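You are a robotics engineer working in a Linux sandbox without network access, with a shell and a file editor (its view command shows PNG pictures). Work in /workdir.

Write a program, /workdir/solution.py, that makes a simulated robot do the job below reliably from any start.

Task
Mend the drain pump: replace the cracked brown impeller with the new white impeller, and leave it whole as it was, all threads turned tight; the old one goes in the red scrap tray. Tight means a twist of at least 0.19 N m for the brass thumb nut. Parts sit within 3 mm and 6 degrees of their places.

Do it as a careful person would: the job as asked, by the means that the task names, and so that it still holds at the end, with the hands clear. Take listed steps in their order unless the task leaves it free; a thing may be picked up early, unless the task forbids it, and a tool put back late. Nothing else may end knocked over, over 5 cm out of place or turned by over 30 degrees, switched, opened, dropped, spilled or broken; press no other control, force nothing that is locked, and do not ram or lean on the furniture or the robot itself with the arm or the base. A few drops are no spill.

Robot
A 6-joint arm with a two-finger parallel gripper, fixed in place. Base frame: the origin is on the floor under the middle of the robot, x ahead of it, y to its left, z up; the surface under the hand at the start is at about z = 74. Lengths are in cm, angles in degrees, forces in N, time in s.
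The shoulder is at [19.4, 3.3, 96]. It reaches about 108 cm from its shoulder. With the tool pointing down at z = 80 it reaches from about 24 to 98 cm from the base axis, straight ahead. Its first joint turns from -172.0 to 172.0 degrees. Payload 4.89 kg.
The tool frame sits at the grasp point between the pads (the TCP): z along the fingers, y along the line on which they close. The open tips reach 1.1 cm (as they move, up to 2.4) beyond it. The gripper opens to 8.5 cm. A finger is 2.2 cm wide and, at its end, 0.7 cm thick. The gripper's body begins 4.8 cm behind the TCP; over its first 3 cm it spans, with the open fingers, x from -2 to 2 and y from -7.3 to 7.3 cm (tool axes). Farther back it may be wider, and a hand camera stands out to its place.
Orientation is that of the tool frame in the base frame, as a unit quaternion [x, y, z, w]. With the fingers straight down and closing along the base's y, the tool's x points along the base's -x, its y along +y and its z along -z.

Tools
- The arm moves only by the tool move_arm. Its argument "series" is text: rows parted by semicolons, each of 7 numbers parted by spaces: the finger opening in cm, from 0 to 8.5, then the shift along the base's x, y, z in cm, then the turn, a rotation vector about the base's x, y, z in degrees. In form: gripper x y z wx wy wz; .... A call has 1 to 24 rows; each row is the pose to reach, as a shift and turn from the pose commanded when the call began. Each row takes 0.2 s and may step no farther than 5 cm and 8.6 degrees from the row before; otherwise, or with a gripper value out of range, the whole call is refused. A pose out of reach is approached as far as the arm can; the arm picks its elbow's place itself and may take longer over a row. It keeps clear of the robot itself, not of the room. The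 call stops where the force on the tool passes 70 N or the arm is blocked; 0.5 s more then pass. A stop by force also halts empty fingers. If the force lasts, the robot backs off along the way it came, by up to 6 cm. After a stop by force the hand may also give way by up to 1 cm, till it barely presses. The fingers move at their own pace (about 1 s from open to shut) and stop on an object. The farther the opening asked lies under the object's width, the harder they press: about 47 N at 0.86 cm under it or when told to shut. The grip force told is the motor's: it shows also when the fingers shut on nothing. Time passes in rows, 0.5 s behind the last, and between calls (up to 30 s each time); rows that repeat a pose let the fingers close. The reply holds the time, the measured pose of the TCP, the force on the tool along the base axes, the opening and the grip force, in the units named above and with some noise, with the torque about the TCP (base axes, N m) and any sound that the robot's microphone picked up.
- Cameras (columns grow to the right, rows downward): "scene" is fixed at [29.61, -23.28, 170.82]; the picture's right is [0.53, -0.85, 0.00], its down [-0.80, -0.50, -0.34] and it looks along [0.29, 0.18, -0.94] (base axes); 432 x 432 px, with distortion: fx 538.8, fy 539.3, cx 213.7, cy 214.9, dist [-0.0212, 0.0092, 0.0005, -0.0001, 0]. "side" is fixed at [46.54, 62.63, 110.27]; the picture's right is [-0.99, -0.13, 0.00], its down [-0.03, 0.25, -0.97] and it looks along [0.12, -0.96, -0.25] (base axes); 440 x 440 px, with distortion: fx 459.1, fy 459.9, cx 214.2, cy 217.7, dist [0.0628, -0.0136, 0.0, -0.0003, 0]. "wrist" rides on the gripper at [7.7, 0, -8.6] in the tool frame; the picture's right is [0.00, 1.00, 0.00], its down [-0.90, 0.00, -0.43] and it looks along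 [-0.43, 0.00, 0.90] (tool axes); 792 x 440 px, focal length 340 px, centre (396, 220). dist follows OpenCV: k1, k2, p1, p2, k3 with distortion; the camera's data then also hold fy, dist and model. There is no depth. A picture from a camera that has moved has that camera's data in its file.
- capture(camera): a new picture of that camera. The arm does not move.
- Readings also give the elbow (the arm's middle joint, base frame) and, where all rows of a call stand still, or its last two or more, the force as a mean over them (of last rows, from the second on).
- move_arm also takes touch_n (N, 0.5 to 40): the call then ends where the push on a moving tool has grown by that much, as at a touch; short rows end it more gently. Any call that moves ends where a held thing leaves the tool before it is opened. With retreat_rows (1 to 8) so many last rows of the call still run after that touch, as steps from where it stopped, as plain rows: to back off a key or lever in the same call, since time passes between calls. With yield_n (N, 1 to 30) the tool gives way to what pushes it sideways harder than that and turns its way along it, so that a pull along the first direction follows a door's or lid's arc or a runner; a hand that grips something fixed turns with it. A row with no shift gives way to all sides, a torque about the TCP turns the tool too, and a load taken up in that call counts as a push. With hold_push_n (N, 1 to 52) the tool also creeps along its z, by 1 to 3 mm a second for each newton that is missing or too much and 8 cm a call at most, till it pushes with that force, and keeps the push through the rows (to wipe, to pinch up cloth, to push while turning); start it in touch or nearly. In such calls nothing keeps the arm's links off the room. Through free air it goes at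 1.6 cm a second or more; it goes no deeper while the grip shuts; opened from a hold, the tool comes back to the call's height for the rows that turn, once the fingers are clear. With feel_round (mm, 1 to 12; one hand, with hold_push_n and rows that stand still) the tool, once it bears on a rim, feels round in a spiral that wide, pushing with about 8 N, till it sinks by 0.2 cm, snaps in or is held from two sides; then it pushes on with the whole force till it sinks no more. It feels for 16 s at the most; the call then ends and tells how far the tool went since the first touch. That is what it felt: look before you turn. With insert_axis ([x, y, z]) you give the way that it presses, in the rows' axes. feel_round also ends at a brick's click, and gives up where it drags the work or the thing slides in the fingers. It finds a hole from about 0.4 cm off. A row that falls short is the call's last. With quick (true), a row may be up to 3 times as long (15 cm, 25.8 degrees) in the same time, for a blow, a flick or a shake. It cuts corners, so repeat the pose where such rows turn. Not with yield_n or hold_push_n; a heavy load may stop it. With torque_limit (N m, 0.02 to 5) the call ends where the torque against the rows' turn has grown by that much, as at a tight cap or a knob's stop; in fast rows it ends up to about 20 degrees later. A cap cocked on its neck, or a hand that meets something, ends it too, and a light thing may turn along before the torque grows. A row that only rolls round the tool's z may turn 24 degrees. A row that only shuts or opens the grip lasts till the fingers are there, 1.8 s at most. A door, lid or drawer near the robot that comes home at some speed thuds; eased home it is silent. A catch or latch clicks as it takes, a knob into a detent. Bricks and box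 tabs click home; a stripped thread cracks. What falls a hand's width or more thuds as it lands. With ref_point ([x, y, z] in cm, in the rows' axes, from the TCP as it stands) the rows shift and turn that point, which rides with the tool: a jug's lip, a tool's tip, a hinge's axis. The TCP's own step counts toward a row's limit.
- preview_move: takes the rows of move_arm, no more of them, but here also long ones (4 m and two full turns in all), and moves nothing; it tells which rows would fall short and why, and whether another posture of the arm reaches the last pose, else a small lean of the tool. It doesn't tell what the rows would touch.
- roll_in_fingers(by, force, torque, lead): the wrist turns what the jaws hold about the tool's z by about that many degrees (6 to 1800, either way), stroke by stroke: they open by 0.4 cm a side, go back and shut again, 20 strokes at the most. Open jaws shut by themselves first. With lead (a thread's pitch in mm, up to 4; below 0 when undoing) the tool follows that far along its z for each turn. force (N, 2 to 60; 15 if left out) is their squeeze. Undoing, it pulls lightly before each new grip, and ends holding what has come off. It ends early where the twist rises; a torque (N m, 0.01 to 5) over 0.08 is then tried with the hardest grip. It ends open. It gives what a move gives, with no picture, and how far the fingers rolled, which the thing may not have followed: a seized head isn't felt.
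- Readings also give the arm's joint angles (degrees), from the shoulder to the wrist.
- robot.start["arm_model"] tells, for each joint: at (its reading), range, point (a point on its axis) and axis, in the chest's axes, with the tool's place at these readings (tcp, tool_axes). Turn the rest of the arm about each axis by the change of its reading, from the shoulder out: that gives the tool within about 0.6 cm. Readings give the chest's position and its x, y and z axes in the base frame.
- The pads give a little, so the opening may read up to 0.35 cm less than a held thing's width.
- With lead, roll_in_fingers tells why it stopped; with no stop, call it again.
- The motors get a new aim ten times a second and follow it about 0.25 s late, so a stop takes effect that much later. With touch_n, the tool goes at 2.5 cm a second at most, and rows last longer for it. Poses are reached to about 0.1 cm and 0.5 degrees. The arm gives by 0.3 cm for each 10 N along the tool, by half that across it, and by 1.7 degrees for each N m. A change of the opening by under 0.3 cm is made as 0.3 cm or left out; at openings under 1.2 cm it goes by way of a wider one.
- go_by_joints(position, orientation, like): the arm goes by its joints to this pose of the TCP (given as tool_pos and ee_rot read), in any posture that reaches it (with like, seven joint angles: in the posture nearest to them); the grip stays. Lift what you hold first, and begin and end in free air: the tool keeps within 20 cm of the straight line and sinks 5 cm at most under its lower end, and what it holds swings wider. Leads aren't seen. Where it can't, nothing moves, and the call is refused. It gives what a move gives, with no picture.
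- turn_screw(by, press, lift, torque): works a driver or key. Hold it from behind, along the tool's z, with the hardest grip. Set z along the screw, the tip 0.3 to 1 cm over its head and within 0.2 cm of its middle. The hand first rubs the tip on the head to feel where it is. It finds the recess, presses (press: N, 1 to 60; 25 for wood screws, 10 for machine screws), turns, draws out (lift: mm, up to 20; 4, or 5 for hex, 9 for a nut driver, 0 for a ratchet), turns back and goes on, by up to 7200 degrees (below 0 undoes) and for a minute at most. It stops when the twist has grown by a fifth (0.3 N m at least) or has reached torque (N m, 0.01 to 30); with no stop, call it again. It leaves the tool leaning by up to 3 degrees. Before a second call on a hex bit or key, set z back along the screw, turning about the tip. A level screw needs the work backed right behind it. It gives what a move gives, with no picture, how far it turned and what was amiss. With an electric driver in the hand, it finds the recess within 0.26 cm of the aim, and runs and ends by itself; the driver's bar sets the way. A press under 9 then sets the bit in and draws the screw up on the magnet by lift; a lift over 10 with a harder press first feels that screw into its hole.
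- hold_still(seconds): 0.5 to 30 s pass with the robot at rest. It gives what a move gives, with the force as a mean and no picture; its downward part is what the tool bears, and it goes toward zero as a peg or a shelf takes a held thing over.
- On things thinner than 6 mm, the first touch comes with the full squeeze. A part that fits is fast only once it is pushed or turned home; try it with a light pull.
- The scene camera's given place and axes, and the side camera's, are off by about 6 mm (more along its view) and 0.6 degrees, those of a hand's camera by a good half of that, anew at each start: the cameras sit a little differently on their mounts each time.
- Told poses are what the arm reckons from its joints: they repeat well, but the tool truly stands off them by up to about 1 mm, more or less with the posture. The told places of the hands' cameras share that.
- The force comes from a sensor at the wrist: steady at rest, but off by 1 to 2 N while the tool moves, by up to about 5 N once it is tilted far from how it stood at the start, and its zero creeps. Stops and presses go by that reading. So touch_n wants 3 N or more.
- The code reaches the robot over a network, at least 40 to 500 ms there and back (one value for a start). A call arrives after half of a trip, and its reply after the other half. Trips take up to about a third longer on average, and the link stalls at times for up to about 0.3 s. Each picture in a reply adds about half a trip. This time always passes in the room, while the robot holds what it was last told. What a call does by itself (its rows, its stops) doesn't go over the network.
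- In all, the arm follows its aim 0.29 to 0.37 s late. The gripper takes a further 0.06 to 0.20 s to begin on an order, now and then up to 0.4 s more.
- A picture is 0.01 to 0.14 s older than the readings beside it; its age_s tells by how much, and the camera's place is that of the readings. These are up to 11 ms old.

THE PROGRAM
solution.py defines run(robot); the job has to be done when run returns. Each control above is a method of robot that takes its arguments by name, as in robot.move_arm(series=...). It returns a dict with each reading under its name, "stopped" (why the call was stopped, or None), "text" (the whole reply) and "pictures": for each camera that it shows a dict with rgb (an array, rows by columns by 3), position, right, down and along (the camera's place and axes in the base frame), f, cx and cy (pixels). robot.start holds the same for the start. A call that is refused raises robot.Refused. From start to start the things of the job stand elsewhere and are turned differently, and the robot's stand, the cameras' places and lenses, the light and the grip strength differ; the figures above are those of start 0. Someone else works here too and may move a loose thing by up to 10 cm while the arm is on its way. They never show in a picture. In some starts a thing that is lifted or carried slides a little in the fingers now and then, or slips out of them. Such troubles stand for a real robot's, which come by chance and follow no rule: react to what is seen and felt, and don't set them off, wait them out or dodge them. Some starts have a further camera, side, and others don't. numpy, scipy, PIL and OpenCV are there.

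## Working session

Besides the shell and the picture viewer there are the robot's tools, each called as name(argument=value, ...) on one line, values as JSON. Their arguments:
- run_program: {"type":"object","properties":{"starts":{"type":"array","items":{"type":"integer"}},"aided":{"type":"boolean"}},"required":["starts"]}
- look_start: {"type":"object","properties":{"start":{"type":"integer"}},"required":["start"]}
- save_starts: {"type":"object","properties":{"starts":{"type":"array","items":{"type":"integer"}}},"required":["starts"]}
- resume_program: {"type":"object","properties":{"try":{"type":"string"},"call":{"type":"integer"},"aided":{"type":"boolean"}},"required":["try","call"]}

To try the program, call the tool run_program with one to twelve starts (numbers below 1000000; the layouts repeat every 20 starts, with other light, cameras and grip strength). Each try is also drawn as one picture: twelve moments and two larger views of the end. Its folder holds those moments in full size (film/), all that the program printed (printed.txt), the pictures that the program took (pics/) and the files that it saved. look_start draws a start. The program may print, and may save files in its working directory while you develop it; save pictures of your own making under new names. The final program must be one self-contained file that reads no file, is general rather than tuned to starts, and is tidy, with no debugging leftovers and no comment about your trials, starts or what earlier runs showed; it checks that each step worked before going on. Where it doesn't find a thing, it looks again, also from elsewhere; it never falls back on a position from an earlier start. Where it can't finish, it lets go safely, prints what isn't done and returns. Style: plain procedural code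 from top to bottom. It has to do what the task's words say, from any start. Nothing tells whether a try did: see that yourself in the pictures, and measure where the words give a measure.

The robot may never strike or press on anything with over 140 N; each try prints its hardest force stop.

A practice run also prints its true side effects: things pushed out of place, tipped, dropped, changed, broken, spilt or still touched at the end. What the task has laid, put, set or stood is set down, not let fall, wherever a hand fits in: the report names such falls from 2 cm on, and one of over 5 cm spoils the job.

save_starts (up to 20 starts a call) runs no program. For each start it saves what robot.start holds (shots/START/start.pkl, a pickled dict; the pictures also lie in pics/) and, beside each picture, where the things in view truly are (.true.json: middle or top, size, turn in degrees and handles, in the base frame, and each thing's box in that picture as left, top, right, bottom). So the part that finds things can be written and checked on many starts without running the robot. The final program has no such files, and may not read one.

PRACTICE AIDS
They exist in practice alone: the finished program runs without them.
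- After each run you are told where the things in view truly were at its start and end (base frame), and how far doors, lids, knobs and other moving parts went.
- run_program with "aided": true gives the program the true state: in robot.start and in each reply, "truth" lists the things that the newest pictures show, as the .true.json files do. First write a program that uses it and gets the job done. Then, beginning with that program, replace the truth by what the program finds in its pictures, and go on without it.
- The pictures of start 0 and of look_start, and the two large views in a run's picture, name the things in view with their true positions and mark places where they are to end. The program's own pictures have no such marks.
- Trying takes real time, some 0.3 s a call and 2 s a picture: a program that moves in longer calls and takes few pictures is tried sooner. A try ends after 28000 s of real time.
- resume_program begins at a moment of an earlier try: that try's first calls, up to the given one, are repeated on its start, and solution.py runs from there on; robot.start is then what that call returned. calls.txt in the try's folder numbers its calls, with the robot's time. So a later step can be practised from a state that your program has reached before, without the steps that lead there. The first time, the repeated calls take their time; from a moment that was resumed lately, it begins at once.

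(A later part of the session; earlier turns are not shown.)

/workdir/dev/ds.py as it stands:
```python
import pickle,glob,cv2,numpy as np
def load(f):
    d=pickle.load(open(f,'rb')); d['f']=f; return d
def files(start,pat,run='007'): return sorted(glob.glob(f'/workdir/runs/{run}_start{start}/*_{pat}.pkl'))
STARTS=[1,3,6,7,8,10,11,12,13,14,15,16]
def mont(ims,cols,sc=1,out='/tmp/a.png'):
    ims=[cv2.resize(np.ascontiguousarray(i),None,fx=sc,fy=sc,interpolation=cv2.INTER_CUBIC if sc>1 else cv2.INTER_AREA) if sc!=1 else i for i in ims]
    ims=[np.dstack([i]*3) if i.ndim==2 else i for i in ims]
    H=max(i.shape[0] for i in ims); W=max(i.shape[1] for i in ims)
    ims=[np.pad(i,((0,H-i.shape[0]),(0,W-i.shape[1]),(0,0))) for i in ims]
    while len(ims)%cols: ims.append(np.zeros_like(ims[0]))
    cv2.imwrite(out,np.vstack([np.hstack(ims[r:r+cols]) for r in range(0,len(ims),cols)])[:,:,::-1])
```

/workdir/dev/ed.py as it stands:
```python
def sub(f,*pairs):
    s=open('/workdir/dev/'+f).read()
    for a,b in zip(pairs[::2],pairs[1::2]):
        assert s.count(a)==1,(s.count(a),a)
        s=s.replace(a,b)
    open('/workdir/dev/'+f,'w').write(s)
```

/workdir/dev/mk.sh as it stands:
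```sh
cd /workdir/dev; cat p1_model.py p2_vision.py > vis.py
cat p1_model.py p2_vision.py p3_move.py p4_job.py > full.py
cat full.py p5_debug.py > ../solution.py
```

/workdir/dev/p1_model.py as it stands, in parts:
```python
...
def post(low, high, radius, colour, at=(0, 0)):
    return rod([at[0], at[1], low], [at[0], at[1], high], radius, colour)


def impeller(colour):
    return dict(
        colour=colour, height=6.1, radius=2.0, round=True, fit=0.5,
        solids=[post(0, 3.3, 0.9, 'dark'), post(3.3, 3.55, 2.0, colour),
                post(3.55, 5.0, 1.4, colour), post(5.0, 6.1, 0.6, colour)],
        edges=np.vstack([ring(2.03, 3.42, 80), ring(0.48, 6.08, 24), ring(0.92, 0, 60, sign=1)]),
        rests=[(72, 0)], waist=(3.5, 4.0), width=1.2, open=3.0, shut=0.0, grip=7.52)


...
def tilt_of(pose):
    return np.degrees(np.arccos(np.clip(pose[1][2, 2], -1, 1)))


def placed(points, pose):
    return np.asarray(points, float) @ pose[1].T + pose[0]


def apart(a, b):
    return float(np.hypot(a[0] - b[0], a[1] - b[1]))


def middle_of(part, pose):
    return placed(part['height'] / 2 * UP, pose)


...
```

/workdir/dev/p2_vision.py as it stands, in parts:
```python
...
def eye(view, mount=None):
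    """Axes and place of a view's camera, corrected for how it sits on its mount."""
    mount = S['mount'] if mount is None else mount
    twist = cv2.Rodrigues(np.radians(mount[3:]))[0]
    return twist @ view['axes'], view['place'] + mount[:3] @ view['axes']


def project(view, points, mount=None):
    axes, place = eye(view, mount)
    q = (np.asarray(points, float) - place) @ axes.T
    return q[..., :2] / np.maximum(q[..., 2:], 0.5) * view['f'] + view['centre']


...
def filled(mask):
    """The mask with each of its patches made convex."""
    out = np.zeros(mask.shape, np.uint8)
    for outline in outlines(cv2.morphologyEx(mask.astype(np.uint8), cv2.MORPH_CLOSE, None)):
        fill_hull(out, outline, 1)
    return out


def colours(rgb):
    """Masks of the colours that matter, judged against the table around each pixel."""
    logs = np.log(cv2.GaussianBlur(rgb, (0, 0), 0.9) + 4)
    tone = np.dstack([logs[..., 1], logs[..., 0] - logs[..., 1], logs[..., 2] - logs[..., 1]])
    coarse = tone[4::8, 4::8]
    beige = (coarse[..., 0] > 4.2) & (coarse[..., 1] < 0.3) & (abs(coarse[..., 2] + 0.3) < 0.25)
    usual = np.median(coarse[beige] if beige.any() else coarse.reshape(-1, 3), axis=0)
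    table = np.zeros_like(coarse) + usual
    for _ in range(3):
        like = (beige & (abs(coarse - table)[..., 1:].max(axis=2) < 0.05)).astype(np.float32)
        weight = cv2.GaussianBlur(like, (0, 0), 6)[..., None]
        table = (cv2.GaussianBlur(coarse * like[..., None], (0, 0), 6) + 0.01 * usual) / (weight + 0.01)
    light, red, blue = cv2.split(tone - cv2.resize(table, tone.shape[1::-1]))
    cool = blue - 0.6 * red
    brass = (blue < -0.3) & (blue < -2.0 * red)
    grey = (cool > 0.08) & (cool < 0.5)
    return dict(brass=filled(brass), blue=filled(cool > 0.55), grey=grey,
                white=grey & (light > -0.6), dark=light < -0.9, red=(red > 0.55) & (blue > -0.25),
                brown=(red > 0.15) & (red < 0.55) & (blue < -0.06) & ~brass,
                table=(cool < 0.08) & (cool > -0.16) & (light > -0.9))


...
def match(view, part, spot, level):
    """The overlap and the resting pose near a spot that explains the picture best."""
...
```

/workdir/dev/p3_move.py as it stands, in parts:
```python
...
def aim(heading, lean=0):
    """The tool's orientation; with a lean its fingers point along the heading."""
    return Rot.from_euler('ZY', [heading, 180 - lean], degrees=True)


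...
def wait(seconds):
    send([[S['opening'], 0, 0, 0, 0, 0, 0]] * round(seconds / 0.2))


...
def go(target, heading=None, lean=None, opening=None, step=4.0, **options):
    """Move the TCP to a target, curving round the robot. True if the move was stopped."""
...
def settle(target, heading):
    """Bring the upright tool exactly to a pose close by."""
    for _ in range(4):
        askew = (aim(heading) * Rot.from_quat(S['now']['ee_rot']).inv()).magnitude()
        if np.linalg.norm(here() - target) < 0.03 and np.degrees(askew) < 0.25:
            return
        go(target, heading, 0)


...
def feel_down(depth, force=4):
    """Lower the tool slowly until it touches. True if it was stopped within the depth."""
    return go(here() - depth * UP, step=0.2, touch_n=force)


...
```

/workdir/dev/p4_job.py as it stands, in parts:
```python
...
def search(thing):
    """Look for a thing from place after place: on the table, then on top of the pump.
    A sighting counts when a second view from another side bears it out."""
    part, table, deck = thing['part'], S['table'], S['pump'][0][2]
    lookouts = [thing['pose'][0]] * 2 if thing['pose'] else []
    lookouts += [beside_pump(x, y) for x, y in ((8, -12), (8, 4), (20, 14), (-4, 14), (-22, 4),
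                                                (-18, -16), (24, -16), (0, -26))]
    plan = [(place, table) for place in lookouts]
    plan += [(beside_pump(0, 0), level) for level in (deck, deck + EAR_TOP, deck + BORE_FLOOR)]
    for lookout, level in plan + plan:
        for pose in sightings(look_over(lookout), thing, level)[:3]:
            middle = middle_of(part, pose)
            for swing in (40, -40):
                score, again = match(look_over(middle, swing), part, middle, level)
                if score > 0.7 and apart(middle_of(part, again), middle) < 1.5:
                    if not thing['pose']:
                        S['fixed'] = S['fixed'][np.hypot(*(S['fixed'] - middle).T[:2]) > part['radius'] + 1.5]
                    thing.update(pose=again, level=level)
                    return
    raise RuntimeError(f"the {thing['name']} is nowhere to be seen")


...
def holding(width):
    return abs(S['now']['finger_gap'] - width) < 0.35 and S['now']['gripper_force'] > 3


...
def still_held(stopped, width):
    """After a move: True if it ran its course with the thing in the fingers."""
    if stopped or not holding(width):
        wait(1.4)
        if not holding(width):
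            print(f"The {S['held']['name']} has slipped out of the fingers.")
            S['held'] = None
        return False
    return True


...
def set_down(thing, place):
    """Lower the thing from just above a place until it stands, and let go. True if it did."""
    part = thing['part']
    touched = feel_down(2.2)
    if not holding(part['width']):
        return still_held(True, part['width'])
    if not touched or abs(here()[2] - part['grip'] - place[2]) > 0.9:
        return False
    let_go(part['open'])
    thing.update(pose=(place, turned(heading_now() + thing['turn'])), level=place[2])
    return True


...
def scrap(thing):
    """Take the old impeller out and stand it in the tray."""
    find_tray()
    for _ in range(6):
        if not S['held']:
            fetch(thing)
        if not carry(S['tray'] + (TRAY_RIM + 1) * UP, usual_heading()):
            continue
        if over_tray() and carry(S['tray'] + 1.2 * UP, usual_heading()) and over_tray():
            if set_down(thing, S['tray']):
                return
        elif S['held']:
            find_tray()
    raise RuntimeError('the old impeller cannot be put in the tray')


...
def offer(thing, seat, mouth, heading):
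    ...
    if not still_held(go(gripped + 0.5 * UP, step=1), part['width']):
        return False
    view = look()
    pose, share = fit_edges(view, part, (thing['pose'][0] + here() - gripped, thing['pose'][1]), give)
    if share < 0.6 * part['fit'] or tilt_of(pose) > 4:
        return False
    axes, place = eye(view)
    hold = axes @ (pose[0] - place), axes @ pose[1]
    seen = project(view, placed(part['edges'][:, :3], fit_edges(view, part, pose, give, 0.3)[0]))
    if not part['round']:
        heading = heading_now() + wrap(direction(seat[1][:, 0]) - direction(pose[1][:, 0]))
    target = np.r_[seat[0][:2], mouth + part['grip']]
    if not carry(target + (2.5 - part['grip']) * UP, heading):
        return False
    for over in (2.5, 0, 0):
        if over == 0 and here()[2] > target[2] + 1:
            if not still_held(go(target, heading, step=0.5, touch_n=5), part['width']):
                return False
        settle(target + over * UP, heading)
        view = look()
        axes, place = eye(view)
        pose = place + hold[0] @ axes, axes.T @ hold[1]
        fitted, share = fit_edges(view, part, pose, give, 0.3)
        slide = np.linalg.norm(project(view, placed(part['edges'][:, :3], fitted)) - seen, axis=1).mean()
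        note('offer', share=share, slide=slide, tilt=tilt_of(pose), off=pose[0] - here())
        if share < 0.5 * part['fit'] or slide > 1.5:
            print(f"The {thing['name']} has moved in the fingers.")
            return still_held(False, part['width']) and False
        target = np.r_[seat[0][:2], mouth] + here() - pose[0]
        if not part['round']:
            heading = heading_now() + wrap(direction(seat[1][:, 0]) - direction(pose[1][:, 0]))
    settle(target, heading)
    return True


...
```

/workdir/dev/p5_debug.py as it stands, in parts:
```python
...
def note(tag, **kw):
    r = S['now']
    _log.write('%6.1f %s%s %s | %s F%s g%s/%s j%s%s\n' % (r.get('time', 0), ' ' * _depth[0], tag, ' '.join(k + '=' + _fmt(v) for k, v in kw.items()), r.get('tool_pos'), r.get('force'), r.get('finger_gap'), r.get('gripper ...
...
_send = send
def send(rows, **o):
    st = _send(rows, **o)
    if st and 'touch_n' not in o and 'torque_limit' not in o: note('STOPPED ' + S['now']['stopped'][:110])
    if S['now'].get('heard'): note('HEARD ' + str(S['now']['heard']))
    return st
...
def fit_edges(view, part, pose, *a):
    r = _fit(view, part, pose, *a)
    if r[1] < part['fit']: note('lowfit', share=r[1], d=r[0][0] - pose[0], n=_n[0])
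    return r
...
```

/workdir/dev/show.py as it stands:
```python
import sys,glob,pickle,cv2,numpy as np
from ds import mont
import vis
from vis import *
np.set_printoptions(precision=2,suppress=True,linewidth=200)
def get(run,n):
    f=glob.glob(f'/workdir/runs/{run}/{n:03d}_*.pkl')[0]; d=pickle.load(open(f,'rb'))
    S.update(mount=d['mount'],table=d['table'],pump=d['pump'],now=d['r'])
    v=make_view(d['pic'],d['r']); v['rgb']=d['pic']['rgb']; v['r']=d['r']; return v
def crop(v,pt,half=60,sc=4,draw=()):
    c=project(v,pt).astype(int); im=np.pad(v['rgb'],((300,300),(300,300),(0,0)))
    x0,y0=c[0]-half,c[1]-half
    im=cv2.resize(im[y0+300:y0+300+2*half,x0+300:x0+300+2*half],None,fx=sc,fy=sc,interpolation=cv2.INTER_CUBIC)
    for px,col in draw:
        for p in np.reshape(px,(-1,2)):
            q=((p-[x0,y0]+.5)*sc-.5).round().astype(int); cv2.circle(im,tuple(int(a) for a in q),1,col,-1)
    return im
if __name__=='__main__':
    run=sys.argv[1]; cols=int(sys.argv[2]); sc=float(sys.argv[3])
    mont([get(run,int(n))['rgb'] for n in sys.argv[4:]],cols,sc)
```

View /tmp/a.png

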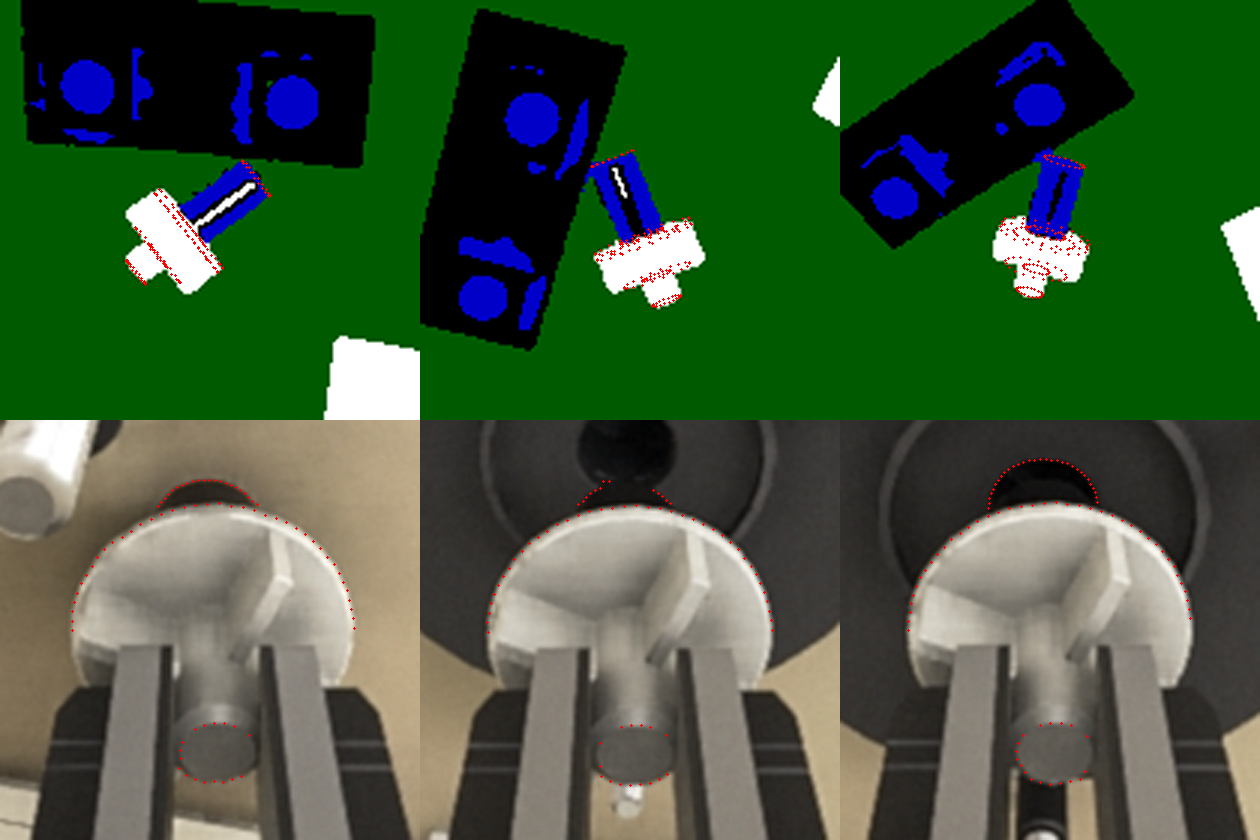

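```bash
cd /workdir/dev && grep -n "" ../runs/009_start24/calls.txt | sed -n '205,225p' | cut -d: -f2 | tr '\n' ';'; echo; python - <<'E'
from ds import *
for s in STARTS:
    print(s,[ (f.split('/')[-1][4:-4][:7],load(f)['r']['gripper_force']) for f in files(s,'*hous') if load(f)['r']['finger_gap']<3.5])
E
cat > exp1.py <<'E'
import numpy as np
from scipy.spatial.transform import Rotation as Rot
def run(robot):
    p0=np.array(robot.start['tool_pos']); R0=Rot.from_quat(robot.start['ee_rot'])
    def sh(t,r): print(t,'%.1f'%r['time'],(np.array(r['tool_pos'])-p0).round(2),(Rot.from_quat(r['ee_rot'])*R0.inv()).as_rotvec(degrees=True).round(2))
    def cam(): print(' cam',np.round(robot.capture(camera='wrist')['pictures']['wrist']['position'],3))
    for i in range(4): sh('zero',robot.move_arm(series='8.5 0 0 0 0 0 0'))
    cam()
    for i in range(3): sh('hold',robot.hold_still(seconds=1)); cam()
    for i in range(4): sh('x.05',robot.move_arm(series='8.5 0.05 0 0 0 0 0'))
    for i in range(3): sh('z-1',robot.move_arm(series='8.5 0 0 -1 0 0 0')); sh('hold',robot.hold_still(seconds=0.5))
    for i in range(3): sh('z-1t',robot.move_arm(series=';'.join('8.5 0 0 %.1f 0 0 0'%(-.2*k) for k in range(1,6)),touch_n=4))
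    for i in range(4): sh('zero3',robot.move_arm(series=';'.join(['8.5 0 0 0 0 0 0']*3)))
E
cp exp1.py ../solution.py
```

```text
205 455.1 s move_arm;206 456.6 s move_arm;207 458.6 s move_arm;208 460.4 s move_arm;209 462.4 s move_arm;210 463.8 s move_arm;211 465.8 s move_arm;212 467.4 s move_arm;213 469.4 s move_arm;214 471.0 s move_arm;215 473.0 s move_arm;216 475.5 s move_arm;217 477.4 s move_arm;218 478.9 s move_arm;219 480.9 s move_arm;220 483.4 s move_arm;221 485.4 s move_arm;222 486.9 s move_arm;223 488.9 s move_arm;224 492.5 s move_arm;225 495.4 s move_arm;
1 [('grip_ho', 38.9), ('lift_ho', 38.6), ('carried', 39.0), ('lowered', 39.3), ('set_hou', 38.8), ('grip_ho', 38.5), ('lift_ho', 39.0), ('carried', 38.5), ('lowered', 38.9), ('set_hou', 39.3)]
3 [('grip_ho', 35.0), ('lift_ho', 34.8), ('carried', 34.0), ('lowered', 34.7), ('set_hou', 34.7), ('grip_ho', 35.0), ('lift_ho', 34.7), ('carried', 34.7), ('lowered', 34.9), ('set_hou', 34.8)]
6 [('grip_ho', 41.1), ('lift_ho', 42.1), ('carried', 41.9), ('lowered', 41.7), ('set_hou', 41.6), ('grip_ho', 41.7), ('lift_ho', 0.0), ('grip_ho', 41.2), ('lift_ho', 0.1), ('grip_ho', 42.1), ('lift_ho', 42.2), ('carried', 41.4), ('lowered', 41.8), ('set_hou', 42.0)]
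7 [('grip_ho', 37.7), ('lift_ho', 37.6), ('carried', 37.7), ('lowered', 38.2), ('set_hou', 37.8), ('grip_ho', 37.5), ('lift_ho', 0.1), ('grip_ho', 37.8), ('lift_ho', 37.8), ('carried', 37.7), ('lowered', 37.5), ('set_hou', 38.3)]
8 [('grip_ho', 44.2), ('lift_ho', 43.7), ('carried', 44.0), ('lowered', 43.7), ('set_hou', 43.6), ('grip_ho', 43.8), ('lift_ho', 44.2), ('carried', 44.0), ('lowered', 43.7), ('set_hou', 43.3)]
10 [('grip_ho', 40.0), ('lift_ho', 40.7), ('carried', 40.5), ('lowered', 41.0), ('set_hou', 41.5), ('grip_ho', 40.5), ('lift_ho', 40.9), ('carried', 40.9), ('lowered', 40.5), ('set_hou', 41.0)]
11 [('grip_ho', 46.5), ('lift_ho', 47.0), ('carried', 46.6), ('lowered', 46.9), ('set_hou', 46.7), ('grip_ho', 46.9), ('lift_ho', 47.2), ('carried', 46.7), ('lowered', 46.8), ('set_hou', 47.2)]
12 [('grip_ho', 35.1), ('lift_ho', 34.5), ('carried', 34.9), ('lowered', 35.2), ('set_hou', 34.7), ('grip_ho', 35.5), ('lift_ho', 34.9), ('carried', 34.4), ('lowered', 34.6), ('set_hou', 34.9)]
13 [('grip_ho', 42.8), ('lift_ho', 43.6), ('carried', 42.5), ('lowered', 42.8), ('set_hou', 42.3), ('grip_ho', 42.4), ('lift_ho', 43.4), ('carried', 42.6), ('lowered', 42.2), ('set_hou', 42.3)]
14 [('grip_ho', 42.9), ('lift_ho', 42.9), ('carried', 42.9), ('lowered', 42.7), ('set_hou', 43.0), ('grip_ho', 43.0), ('lift_ho', 43.0), ('carried', 43.1), ('lowered', 42.9), ('set_hou', 42.6)]
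15 [('grip_ho', 42.0), ('lift_ho', 41.6), ('carried', 42.1), ('lowered', 41.2), ('set_hou', 42.0), ('grip_ho', 41.7), ('lift_ho', 41.9), ('carried', 41.7), ('lowered', 42.2), ('set_hou', 41.7)]
16 [('grip_ho', 44.2), ('lift_ho', 44.3), ('carried', 44.0), ('lowered', 43.9), ('set_hou', 43.0), ('grip_ho', 43.9), ('lift_ho', 43.7), ('carried', 44.2), ('lowered', 44.0), ('set_hou', 43.9)]
```

run_program(starts=[24])

```text
start 24: the program ran to its end; ended at 38 s after 28 calls; force stops 0; side effects: none; picture: runs/010_start24/film.png
truly, at the start (base frame, cm): new white impeller middle [97.6, 24.7, 77.0], turned -169.0 degrees; blue lint strainer middle [74.6, 25.1, 81.7], turned -45.0 degrees; grey pump housing middle [74.2, 24.7, 83.4], turned -45.0 degrees; brass thumb nut middle [78.2, 28.7, 84.8], turned -45.0 degrees; brass thumb nut middle [69.8, 26.8, 84.8], turned -45.0 degrees; brass thumb nut middle [76.3, 20.3, 84.8], turned -45.0 degrees; scrap top [61.2, 49.9, 74.4], turned -45.0 degrees
truly, at the end (base frame, cm): new white impeller middle [97.6, 24.7, 77.0], turned -169.0 degrees; blue lint strainer middle [74.6, 25.1, 81.7], turned -45.0 degrees; grey pump housing middle [74.2, 24.7, 83.4], turned -45.0 degrees; brass thumb nut middle [78.2, 28.7, 84.8], turned -45.0 degrees; brass thumb nut middle [69.8, 26.8, 84.8], turned -45.0 degrees; brass thumb nut middle [76.3, 20.3, 84.8], turned -45.0 degrees; scrap top [61.2, 49.9, 74.4], turned -45.0 degrees
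zero 1.0 [-0.01  0.    0.01] [ 0.   -0.    0.11]
zero 2.2 [-0.01  0.    0.01] [ 0.   -0.    0.11]
zero 3.4 [-0.01  0.    0.01] [ 0.   -0.    0.11]
zero 4.6 [-0.01  0.    0.01] [ 0.   -0.    0.11]
 cam [ 37.17  11.56 123.44]
hold 7.1 [-0.01  0.    0.01] [ 0.   -0.    0.11]
 cam [ 37.17  11.56 123.44]
hold 9.6 [-0.01  0.    0.01] [ 0.   -0.    0.11]
 cam [ 37.17  11.56 123.44]
hold 12.1 [-0.01  0.    0.01] [ 0.   -0.    0.11]
 cam [ 37.17  11.56 123.44]
x.05 13.9 [-0.01  0.    0.01] [ 0.   -0.    0.11]
x.05 15.2 [ 0.11  0.01 -0.01] [0. 0. 0.]
x.05 16.4 [0.1  0.01 0.  ] [0. 0. 0.]
x.05 17.7 [0.21 0.03 0.  ] [0. 0. 0.]
z-1 18.9 [ 0.18  0.01 -0.98] [0. 0. 0.]
hold 20.3 [ 0.18  0.01 -0.97] [ 0.   -0.    0.11]
z-1 21.5 [ 0.21  0.01 -1.96] [0. 0. 0.]
hold 22.9 [ 0.21  0.01 -1.96] [0. 0. 0.]
z-1 24.1 [ 0.22  0.01 -3.01] [0. 0. 0.]
hold 25.5 [ 0.22  0.01 -3.01] [0. 0. 0.]
z-1t 27.5 [ 0.24  0.   -3.99] [0. 0. 0.]
z-1t 29.5 [ 0.23  0.01 -4.94] [0. 0. 0.]
z-1t 31.5 [ 0.22  0.   -5.96] [0. 0. 0.]
zero3 33.2 [ 0.22  0.01 -5.95] [0. 0. 0.]
zero3 34.8 [ 0.22  0.01 -5.95] [0. 0. 0.]
zero3 36.4 [ 0.22  0.   -5.95] [0. 0. 0.]
zero3 38.0 [ 0.22  0.   -5.95] [0. 0. 0.]
```

```bash
cd /workdir/dev && cat > exp2.py <<'E'
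import numpy as np
from scipy.spatial.transform import Rotation as Rot
def run(robot):
    S={'r':robot.start}; rng=np.random.default_rng(1)
    def here(): return np.array(S['r']['tool_pos'])
    def mv(rows,**o): S['r']=robot.move_arm(series=';'.join('8.5 %.3f %.3f %.3f 0 0 0'%tuple(r) for r in rows),**o)
    d=np.array([60,10,103])-here(); n=12; mv([d*k/n for k in range(1,n+1)])
    for name,det in (('plain',None),('lift',[0,0,.5]),('diag',[.3,.3,.5])):
        E=[]
        for t in range(8):
            T=np.array([60,10,103])+rng.uniform(-2,2,3); d=T-here(); mv([d/2,d]); e=[here()-T]
            for i in range(3):
                d=T-here(); mv([d] if det is None else [d+det,d+det,d+np.array(det)/2,d]); e.append(here()-T)
            for i in range(2):
                mv([[0,0,-.2*k] for k in range(1,4)],touch_n=4); e.append(here()-T+[0,0,.6*(i+1)])
            E.append(e)
        E=np.array(E); print(name,'rms xy',np.sqrt((E[...,:2]**2).sum(2).mean(0)).round(3),'max',np.linalg.norm(E[...,:2],axis=2).max(0).round(2),'z',np.sqrt((E[...,2]**2).mean(0)).round(2))
        print('  x',(E[:4,:,0]*100).round().astype(int).tolist(),'y',(E[:4,:,1]*100).round().astype(int).tolist())
E
cp exp2.py ../solution.py
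```

```text
(no output)
```

run_program(starts=[21])

```text
start 21: the program ran to its end; ended at 236 s after 145 calls; force stops 0; side effects: none; picture: runs/011_start21/film.png
truly, at the start (base frame, cm): new white impeller middle [78.7, 23.7, 77.0], turned -81.0 degrees; blue lint strainer middle [64.0, 21.6, 81.7], turned -45.0 degrees; grey pump housing middle [63.6, 21.1, 83.4], turned -45.0 degrees; brass thumb nut middle [67.6, 25.2, 84.8], turned -45.0 degrees; brass thumb nut middle [59.2, 23.3, 84.8], turned -45.0 degrees; brass thumb nut middle [65.7, 16.8, 84.8], turned -45.0 degrees; scrap top [50.6, 46.3, 74.4], turned -45.0 degrees; red scrap tray middle [50.6, 46.3, 75.7], turned -45.0 degrees
truly, at the end (base frame, cm): new white impeller middle [78.7, 23.7, 77.0], turned -81.0 degrees; grey pump housing middle [63.6, 21.1, 83.4], turned -45.0 degrees; brass thumb nut middle [67.6, 25.2, 84.8], turned -45.0 degrees; brass thumb nut middle [59.2, 23.3, 84.8], turned -45.0 degrees; brass thumb nut middle [65.7, 16.8, 84.8], turned -45.0 degrees; scrap top [50.6, 46.3, 74.4], turned -45.0 degrees; wooden impeller stand middle [83.6, 7.6, 75.4], turned -45.0 degrees
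plain rms xy [0.055 0.066 0.064 0.075 0.082 0.073] max [0.07 0.11 0.11 0.12 0.12 0.11] z [0.05 0.03 0.04 0.05 0.04 0.05]
  x [[0, 3, 1, 0, -1, 1], [-5, 0, 0, 12, 10, 11], [-4, -5, 7, -4, -3, -3], [1, 2, 4, -10, -8, -8]] y [[6, -6, 4, 5, -1, -2], [1, 0, 0, 0, 0, -1], [-3, 9, -6, -5, -4, 8], [-7, -5, 1, 3, 4, 2]]
lift rms xy [0.07  0.063 0.057 0.067 0.06  0.059] max [0.08 0.08 0.09 0.1  0.09 0.08] z [0.06 0.06 0.05 0.03 0.03 0.03]
  x [[1, -4, 4, 2, 4, 3], [-8, 6, -4, 9, 3, 6], [-7, 7, -6, 4, 5, 7], [-8, 3, 0, -3, -4, -2]] y [[-5, 6, -1, -1, -3, -3], [3, -3, 8, -2, -2, -1], [-3, 0, -1, 1, 0, 2], [2, 0, -3, -2, -2, -3]]
diag rms xy [0.044 0.049 0.042 0.052 0.042 0.047] max [0.07 0.09 0.07 0.11 0.07 0.1 ] z [0.03 0.03 0.04 0.04 0.05 0.03]
  x [[-3, 9, -2, -6, 2, -4], [4, -6, 2, 3, 1, 1], [0, 0, -2, -2, -5, -5], [-2, 2, 3, -6, -7, -4]] y [[3, 3, 1, -9, -6, -9], [2, 2, 1, -1, -1, 0], [-2, 2, -7, 3, 3, 4], [6, -5, -2, 0, 1, -1]]
```

```bash
cd /workdir/dev && cat > exp3.py <<'E'
import numpy as np
from scipy.spatial.transform import Rotation as Rot
def run(robot):
    S={'r':robot.start,'c':np.array(robot.start['tool_pos'])}; rng=np.random.default_rng(1)
    def here(): return np.array(S['r']['tool_pos'])
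    def mv(rows,**o):
        rows=np.round(rows,3); S['r']=robot.move_arm(series=';'.join('8.5 %.3f %.3f %.3f 0 0 0'%tuple(r) for r in rows),**o); S['c']=S['c']+rows[-1]
        return ((here()-S['c'])*100).round().astype(int)
    for base in ([60,10,103],[75,-20,100]):
        d=np.array(base)-here(); n=12; mv([d*k/n for k in range(1,n+1)]); E=[]
        for t in range(7):
            T=np.array(base)+rng.uniform(-2,2,3); d=T-S['c']; e=[mv([d/2,d])]
            e.append(mv([[0,0,0]]*3))
            for i in range(2): e.append(mv([[0,0,-.2*k] for k in range(1,4)],touch_n=4))
            e.append(mv([[0,0,-.5*k] for k in range(1,4)]))
            E.append(e)
        E=np.array(E); print('mean',E.mean((0,1)).round(1),'std',E.std((0,1)).round(1))
        for k in range(3): print('  ','xyz'[k],E[:,:,k].tolist())
E
cp exp3.py ../solution.py
```

```text
(no output)
```

run_program(starts=[21])

```text
start 21: the program ran to its end; ended at 119 s after 72 calls; force stops 0; side effects: none; picture: runs/012_start21/film.png
truly, at the start (base frame, cm): new white impeller middle [78.7, 23.7, 77.0], turned -81.0 degrees; blue lint strainer middle [64.0, 21.6, 81.7], turned -45.0 degrees; grey pump housing middle [63.6, 21.1, 83.4], turned -45.0 degrees; brass thumb nut middle [67.6, 25.2, 84.8], turned -45.0 degrees; brass thumb nut middle [59.2, 23.3, 84.8], turned -45.0 degrees; brass thumb nut middle [65.7, 16.8, 84.8], turned -45.0 degrees; scrap top [50.6, 46.3, 74.4], turned -45.0 degrees; red scrap tray middle [50.6, 46.3, 75.7], turned -45.0 degrees
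truly, at the end (base frame, cm): new white impeller middle [78.7, 23.7, 77.0], turned -81.0 degrees; blue lint strainer middle [64.0, 21.6, 81.7], turned -45.0 degrees; grey pump housing middle [63.6, 21.1, 83.4], turned -45.0 degrees; brass thumb nut middle [67.6, 25.2, 84.8], turned -45.0 degrees; brass thumb nut middle [59.2, 23.3, 84.8], turned -45.0 degrees; brass thumb nut middle [65.7, 16.8, 84.8], turned -45.0 degrees; scrap top [50.6, 46.3, 74.4], turned -45.0 degrees; wooden impeller stand middle [83.6, 7.6, 75.4], turned -45.0 degrees
mean [-1.2 -4.2  0.7] std [2.4 2.3 2.2]
   x [[-1, -1, 0, -2, 0], [-1, -1, 1, 1, -1], [-6, -5, -4, -3, -6], [-3, 0, 0, 0, 0], [2, 1, 1, 3, 2], [-5, -5, -4, -3, -1], [1, 2, -2, 0, -1]]
   y [[-2, -5, -6, -4, -6], [-8, -5, -4, -5, -6], [-7, -8, -8, -7, -4], [-3, -4, -4, -5, -5], [-3, -3, -2, -1, -2], [-3, -2, -2, 0, 2], [-5, -5, -5, -7, -4]]
   z [[1, 3, 0, -1, -2], [2, 1, 4, 4, -1], [2, 1, 0, -2, -1], [-1, -2, 1, 2, 4], [3, 3, 1, 1, -2], [3, 1, -2, -1, -2], [4, 1, -4, 0, 5]]
mean [-2.1 -1.2  0.1] std [3.2 2.7 2.9]
   x [[-4, -5, -3, -5, -4], [-1, -2, -5, -4, -6], [-7, -5, -3, -3, -4], [2, 1, 4, 5, 2], [0, -2, 2, 0, 0], [3, 0, -3, 0, -4], [-8, -7, -3, -2, -2]]
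   y [[3, 4, -4, -3, -5], [0, -1, -2, -3, -2], [-5, -1, -1, 0, 1], [2, 2, 3, 4, 2], [-5, 1, -5, -6, -5], [-1, -1, 0, -2, 0], [-2, -4, -2, -3, -1]]
   z [[0, 0, 3, 0, 2], [6, 7, -4, 4, -5], [1, 1, -2, 1, 4], [-1, 0, -3, -2, 1], [-1, -1, 0, -2, -1], [-4, 1, -3, 0, -4], [5, 2, -2, -3, 2]]
```

```bash
cd /workdir/dev && python - <<'E'
from ed import sub
sub('p1_model.py', "post(3.55, 5.0, 1.4, colour)", "post(3.55, 5.0, 1.7, colour)")
sub('p2_vision.py', """    return dict(brass=filled(brass), blue=filled(cool > 0.55), grey=grey,
                white=grey & (light > -0.6), dark=light < -0.9, red=(red > 0.55) & (blue > -0.25),
""", """    return dict(brass=filled(brass), blue=filled(cool > 0.55), grey=grey, white=grey & (light > -0.6),
                dark=light < np.where(grey, -0.4, -0.9), red=(red > 0.55) & (blue > -0.25),
""")
sub('p3_move.py', """    for _ in range(4):
        askew = (aim(heading) * Rot.from_quat(S['now']['ee_rot']).inv()).magnitude()
        if np.linalg.norm(here() - target) < 0.03 and np.degrees(askew) < 0.25:
            return
        go(target, heading, 0)
""", """    for _ in range(6):
        miss = target - here()
        askew = (aim(heading) * Rot.from_quat(S['now']['ee_rot']).inv()).magnitude()
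        if np.linalg.norm(miss * [1, 1, 0.4]) < 0.045 and np.degrees(askew) < 0.3:
            return
        go(here() + miss * np.where(abs(miss) > 0.12, 1, 0.5), heading, 0)
""")
sub('p4_job.py', "if score > 0.7 and apart(middle_of(part, again), middle) < 1.5:", "if score > 0.65 and apart(middle_of(part, again), middle) < 1.5:",
"""    seen = project(view, placed(part['edges'][:, :3], fit_edges(view, part, pose, give, 0.3)[0]))
""", """    upper = dict(part, edges=part['edges'][part['edges'][:, 2] > 1])
    seen = project(view, placed(upper['edges'][:, :3], fit_edges(view, upper, pose, give, 0.3)[0]))
""",
"""        fitted, share = fit_edges(view, part, pose, give, 0.3)
        slide = np.linalg.norm(project(view, placed(part['edges'][:, :3], fitted)) - seen, axis=1).mean()
""", """        fitted, share = fit_edges(view, upper, pose, give, 0.3)
        slide = np.linalg.norm(project(view, placed(upper['edges'][:, :3], fitted)) - seen, axis=1).mean()
""",
"""    touched = feel_down(2.2)
    if not holding(part['width']):
        return still_held(True, part['width'])
    if not touched or abs(here()[2] - part['grip'] - place[2]) > 0.9:
        return False
""", """    for force in (4, 8, 14):
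        touched = feel_down(here()[2] - part['grip'] - place[2] + 1, force)
        if not holding(part['width']) and not still_held(False, part['width']):
            return False
        if here()[2] - part['grip'] - place[2] < 0.3:
            break
    if not touched or abs(here()[2] - part['grip'] - place[2]) > 0.7:
        return False
""",
"""    if stopped or not holding(width):
        wait(1.4)
        if not holding(width):
            print(f"The {S['held']['name']} has slipped out of the fingers.")
            S['held'] = None
        return False
    return True
""", """    if stopped or not holding(width):
        wait(1.4)
    if not holding(width):
        print(f"The {S['held']['name']} has slipped out of the fingers.")
        S['held'] = None
    return bool(S['held']) and not stopped
""",
"""        if not holding(part['width']) and not still_held(False, part['width']):
            return False
        if here""", """        if not still_held(False, part['width']):
            return False
        if here""",
"""            if not holding(width):
                return still_held(True, width)
            if here()[2] - start[2] + depth < slack:""", """            if not still_held(False, width):
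                return False
            if here()[2] - start[2] + depth < slack:""",
"""            print(f"The {thing['name']} has moved in the fingers.")
            return still_held(False, part['width']) and False
""", """            if still_held(False, part['width']):
                print(f"The {thing['name']} has moved in the fingers.")
            return False
""")
sub('p5_debug.py', """    st = _send(rows, **o)
""", """    z0 = here(); st = _send(rows, **o)
    if st and 'touch_n' in o and np.linalg.norm(here() - z0) < .15: note('EARLY ' + S['now']['stopped'][:150], f=o['touch_n'])
""")
E
sh mk.sh; python - <<'E'
from show import *
P=impeller('white')
for run,ns,at in (('009_start22',(11,12,13,14,15,16),[88.3,22.7]),('009_start20',(12,13,35,36),[65.9,-23.8]),('009_start24',(11,12,13),[97.6,24.7])):
  for n in ns:
    v=get(run,n); sc,po=match(v,P,at,74.03); print(n,round(sc,2),middle_of(P,po),round(tilt_of(po)),end='; ')
  print()
up=dict(P,edges=P['edges'][P['edges'][:,2]>1])
for run,seqs in (('009_start20',((39,40,41),(46,47,48),(53,54,55,56),(61,62,63),(68,69,70))),):
  for seq in seqs:
    v=get(run,seq[0]); t=np.array(v['r']['tool_pos']); pose,sh=fit_edges(v,P,(t-[0,0,7.52],np.eye(3)),1.5); a,p=eye(v); hold=a@(pose[0]-p),a@pose[1]
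    seen=project(v,placed(up['edges'][:,:3],fit_edges(v,up,pose,1.5,.3)[0])); out=[]
    for n in seq[1:]:
        v=get(run,n); a,p=eye(v); po=p+hold[0]@a,a.T@hold[1]; f,s=fit_edges(v,up,po,1.5,.3); out.append((round(s,2),np.linalg.norm(project(v,placed(up['edges'][:,:3],f))-seen,axis=1).mean().round(2)))
    print(pose[0]-t,pose[1][:2,2]*57.3,out)
E
```

```text
11 0.78 [88.45 22.62 75.83] 72; 12 0.86 [88.3  22.7  75.83] 72; 13 0.83 [88.3  22.7  75.83] 72; 14 0.86 [88.3  22.62 75.83] 72; 15 0.86 [88.3  22.62 75.83] 72; 16 0.83 [88.3  22.7  75.83] 72; 
12 0.84 [ 65.97 -23.83  77.08] 0; 13 0.94 [ 65.94 -23.82  77.08] 0; 35 0.92 [ 65.97 -23.84  77.08] 0; 36 0.88 [ 66.   -23.81  77.08] 0; 
11 0.85 [97.68 24.89 77.08] 0; 12 0.86 [97.69 24.86 77.08] 0; 13 0.85 [97.68 24.81 77.08] 0; 
[ 0.05 -0.1  -7.52] [-0.13  1.41] [(0.93, np.float64(0.57)), (0.93, np.float64(0.49))]
[-0.07  0.05 -7.52] [-0.69 -0.72] [(0.89, np.float64(0.36)), (0.93, np.float64(0.76))]
[ 0.01  0.05 -7.52] [-0.63 -0.34] [(0.82, np.float64(0.44)), (0.85, np.float64(0.7)), (0.89, np.float64(0.73))]
[-0.1  -0.05 -7.52] [-0.42  0.57] [(0.89, np.float64(0.76)), (0.94, np.float64(0.89))]
[ 0.   -0.   -7.52] [-0.5   0.22] [(0.88, np.float64(0.54)), (0.92, np.float64(0.76))]
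```

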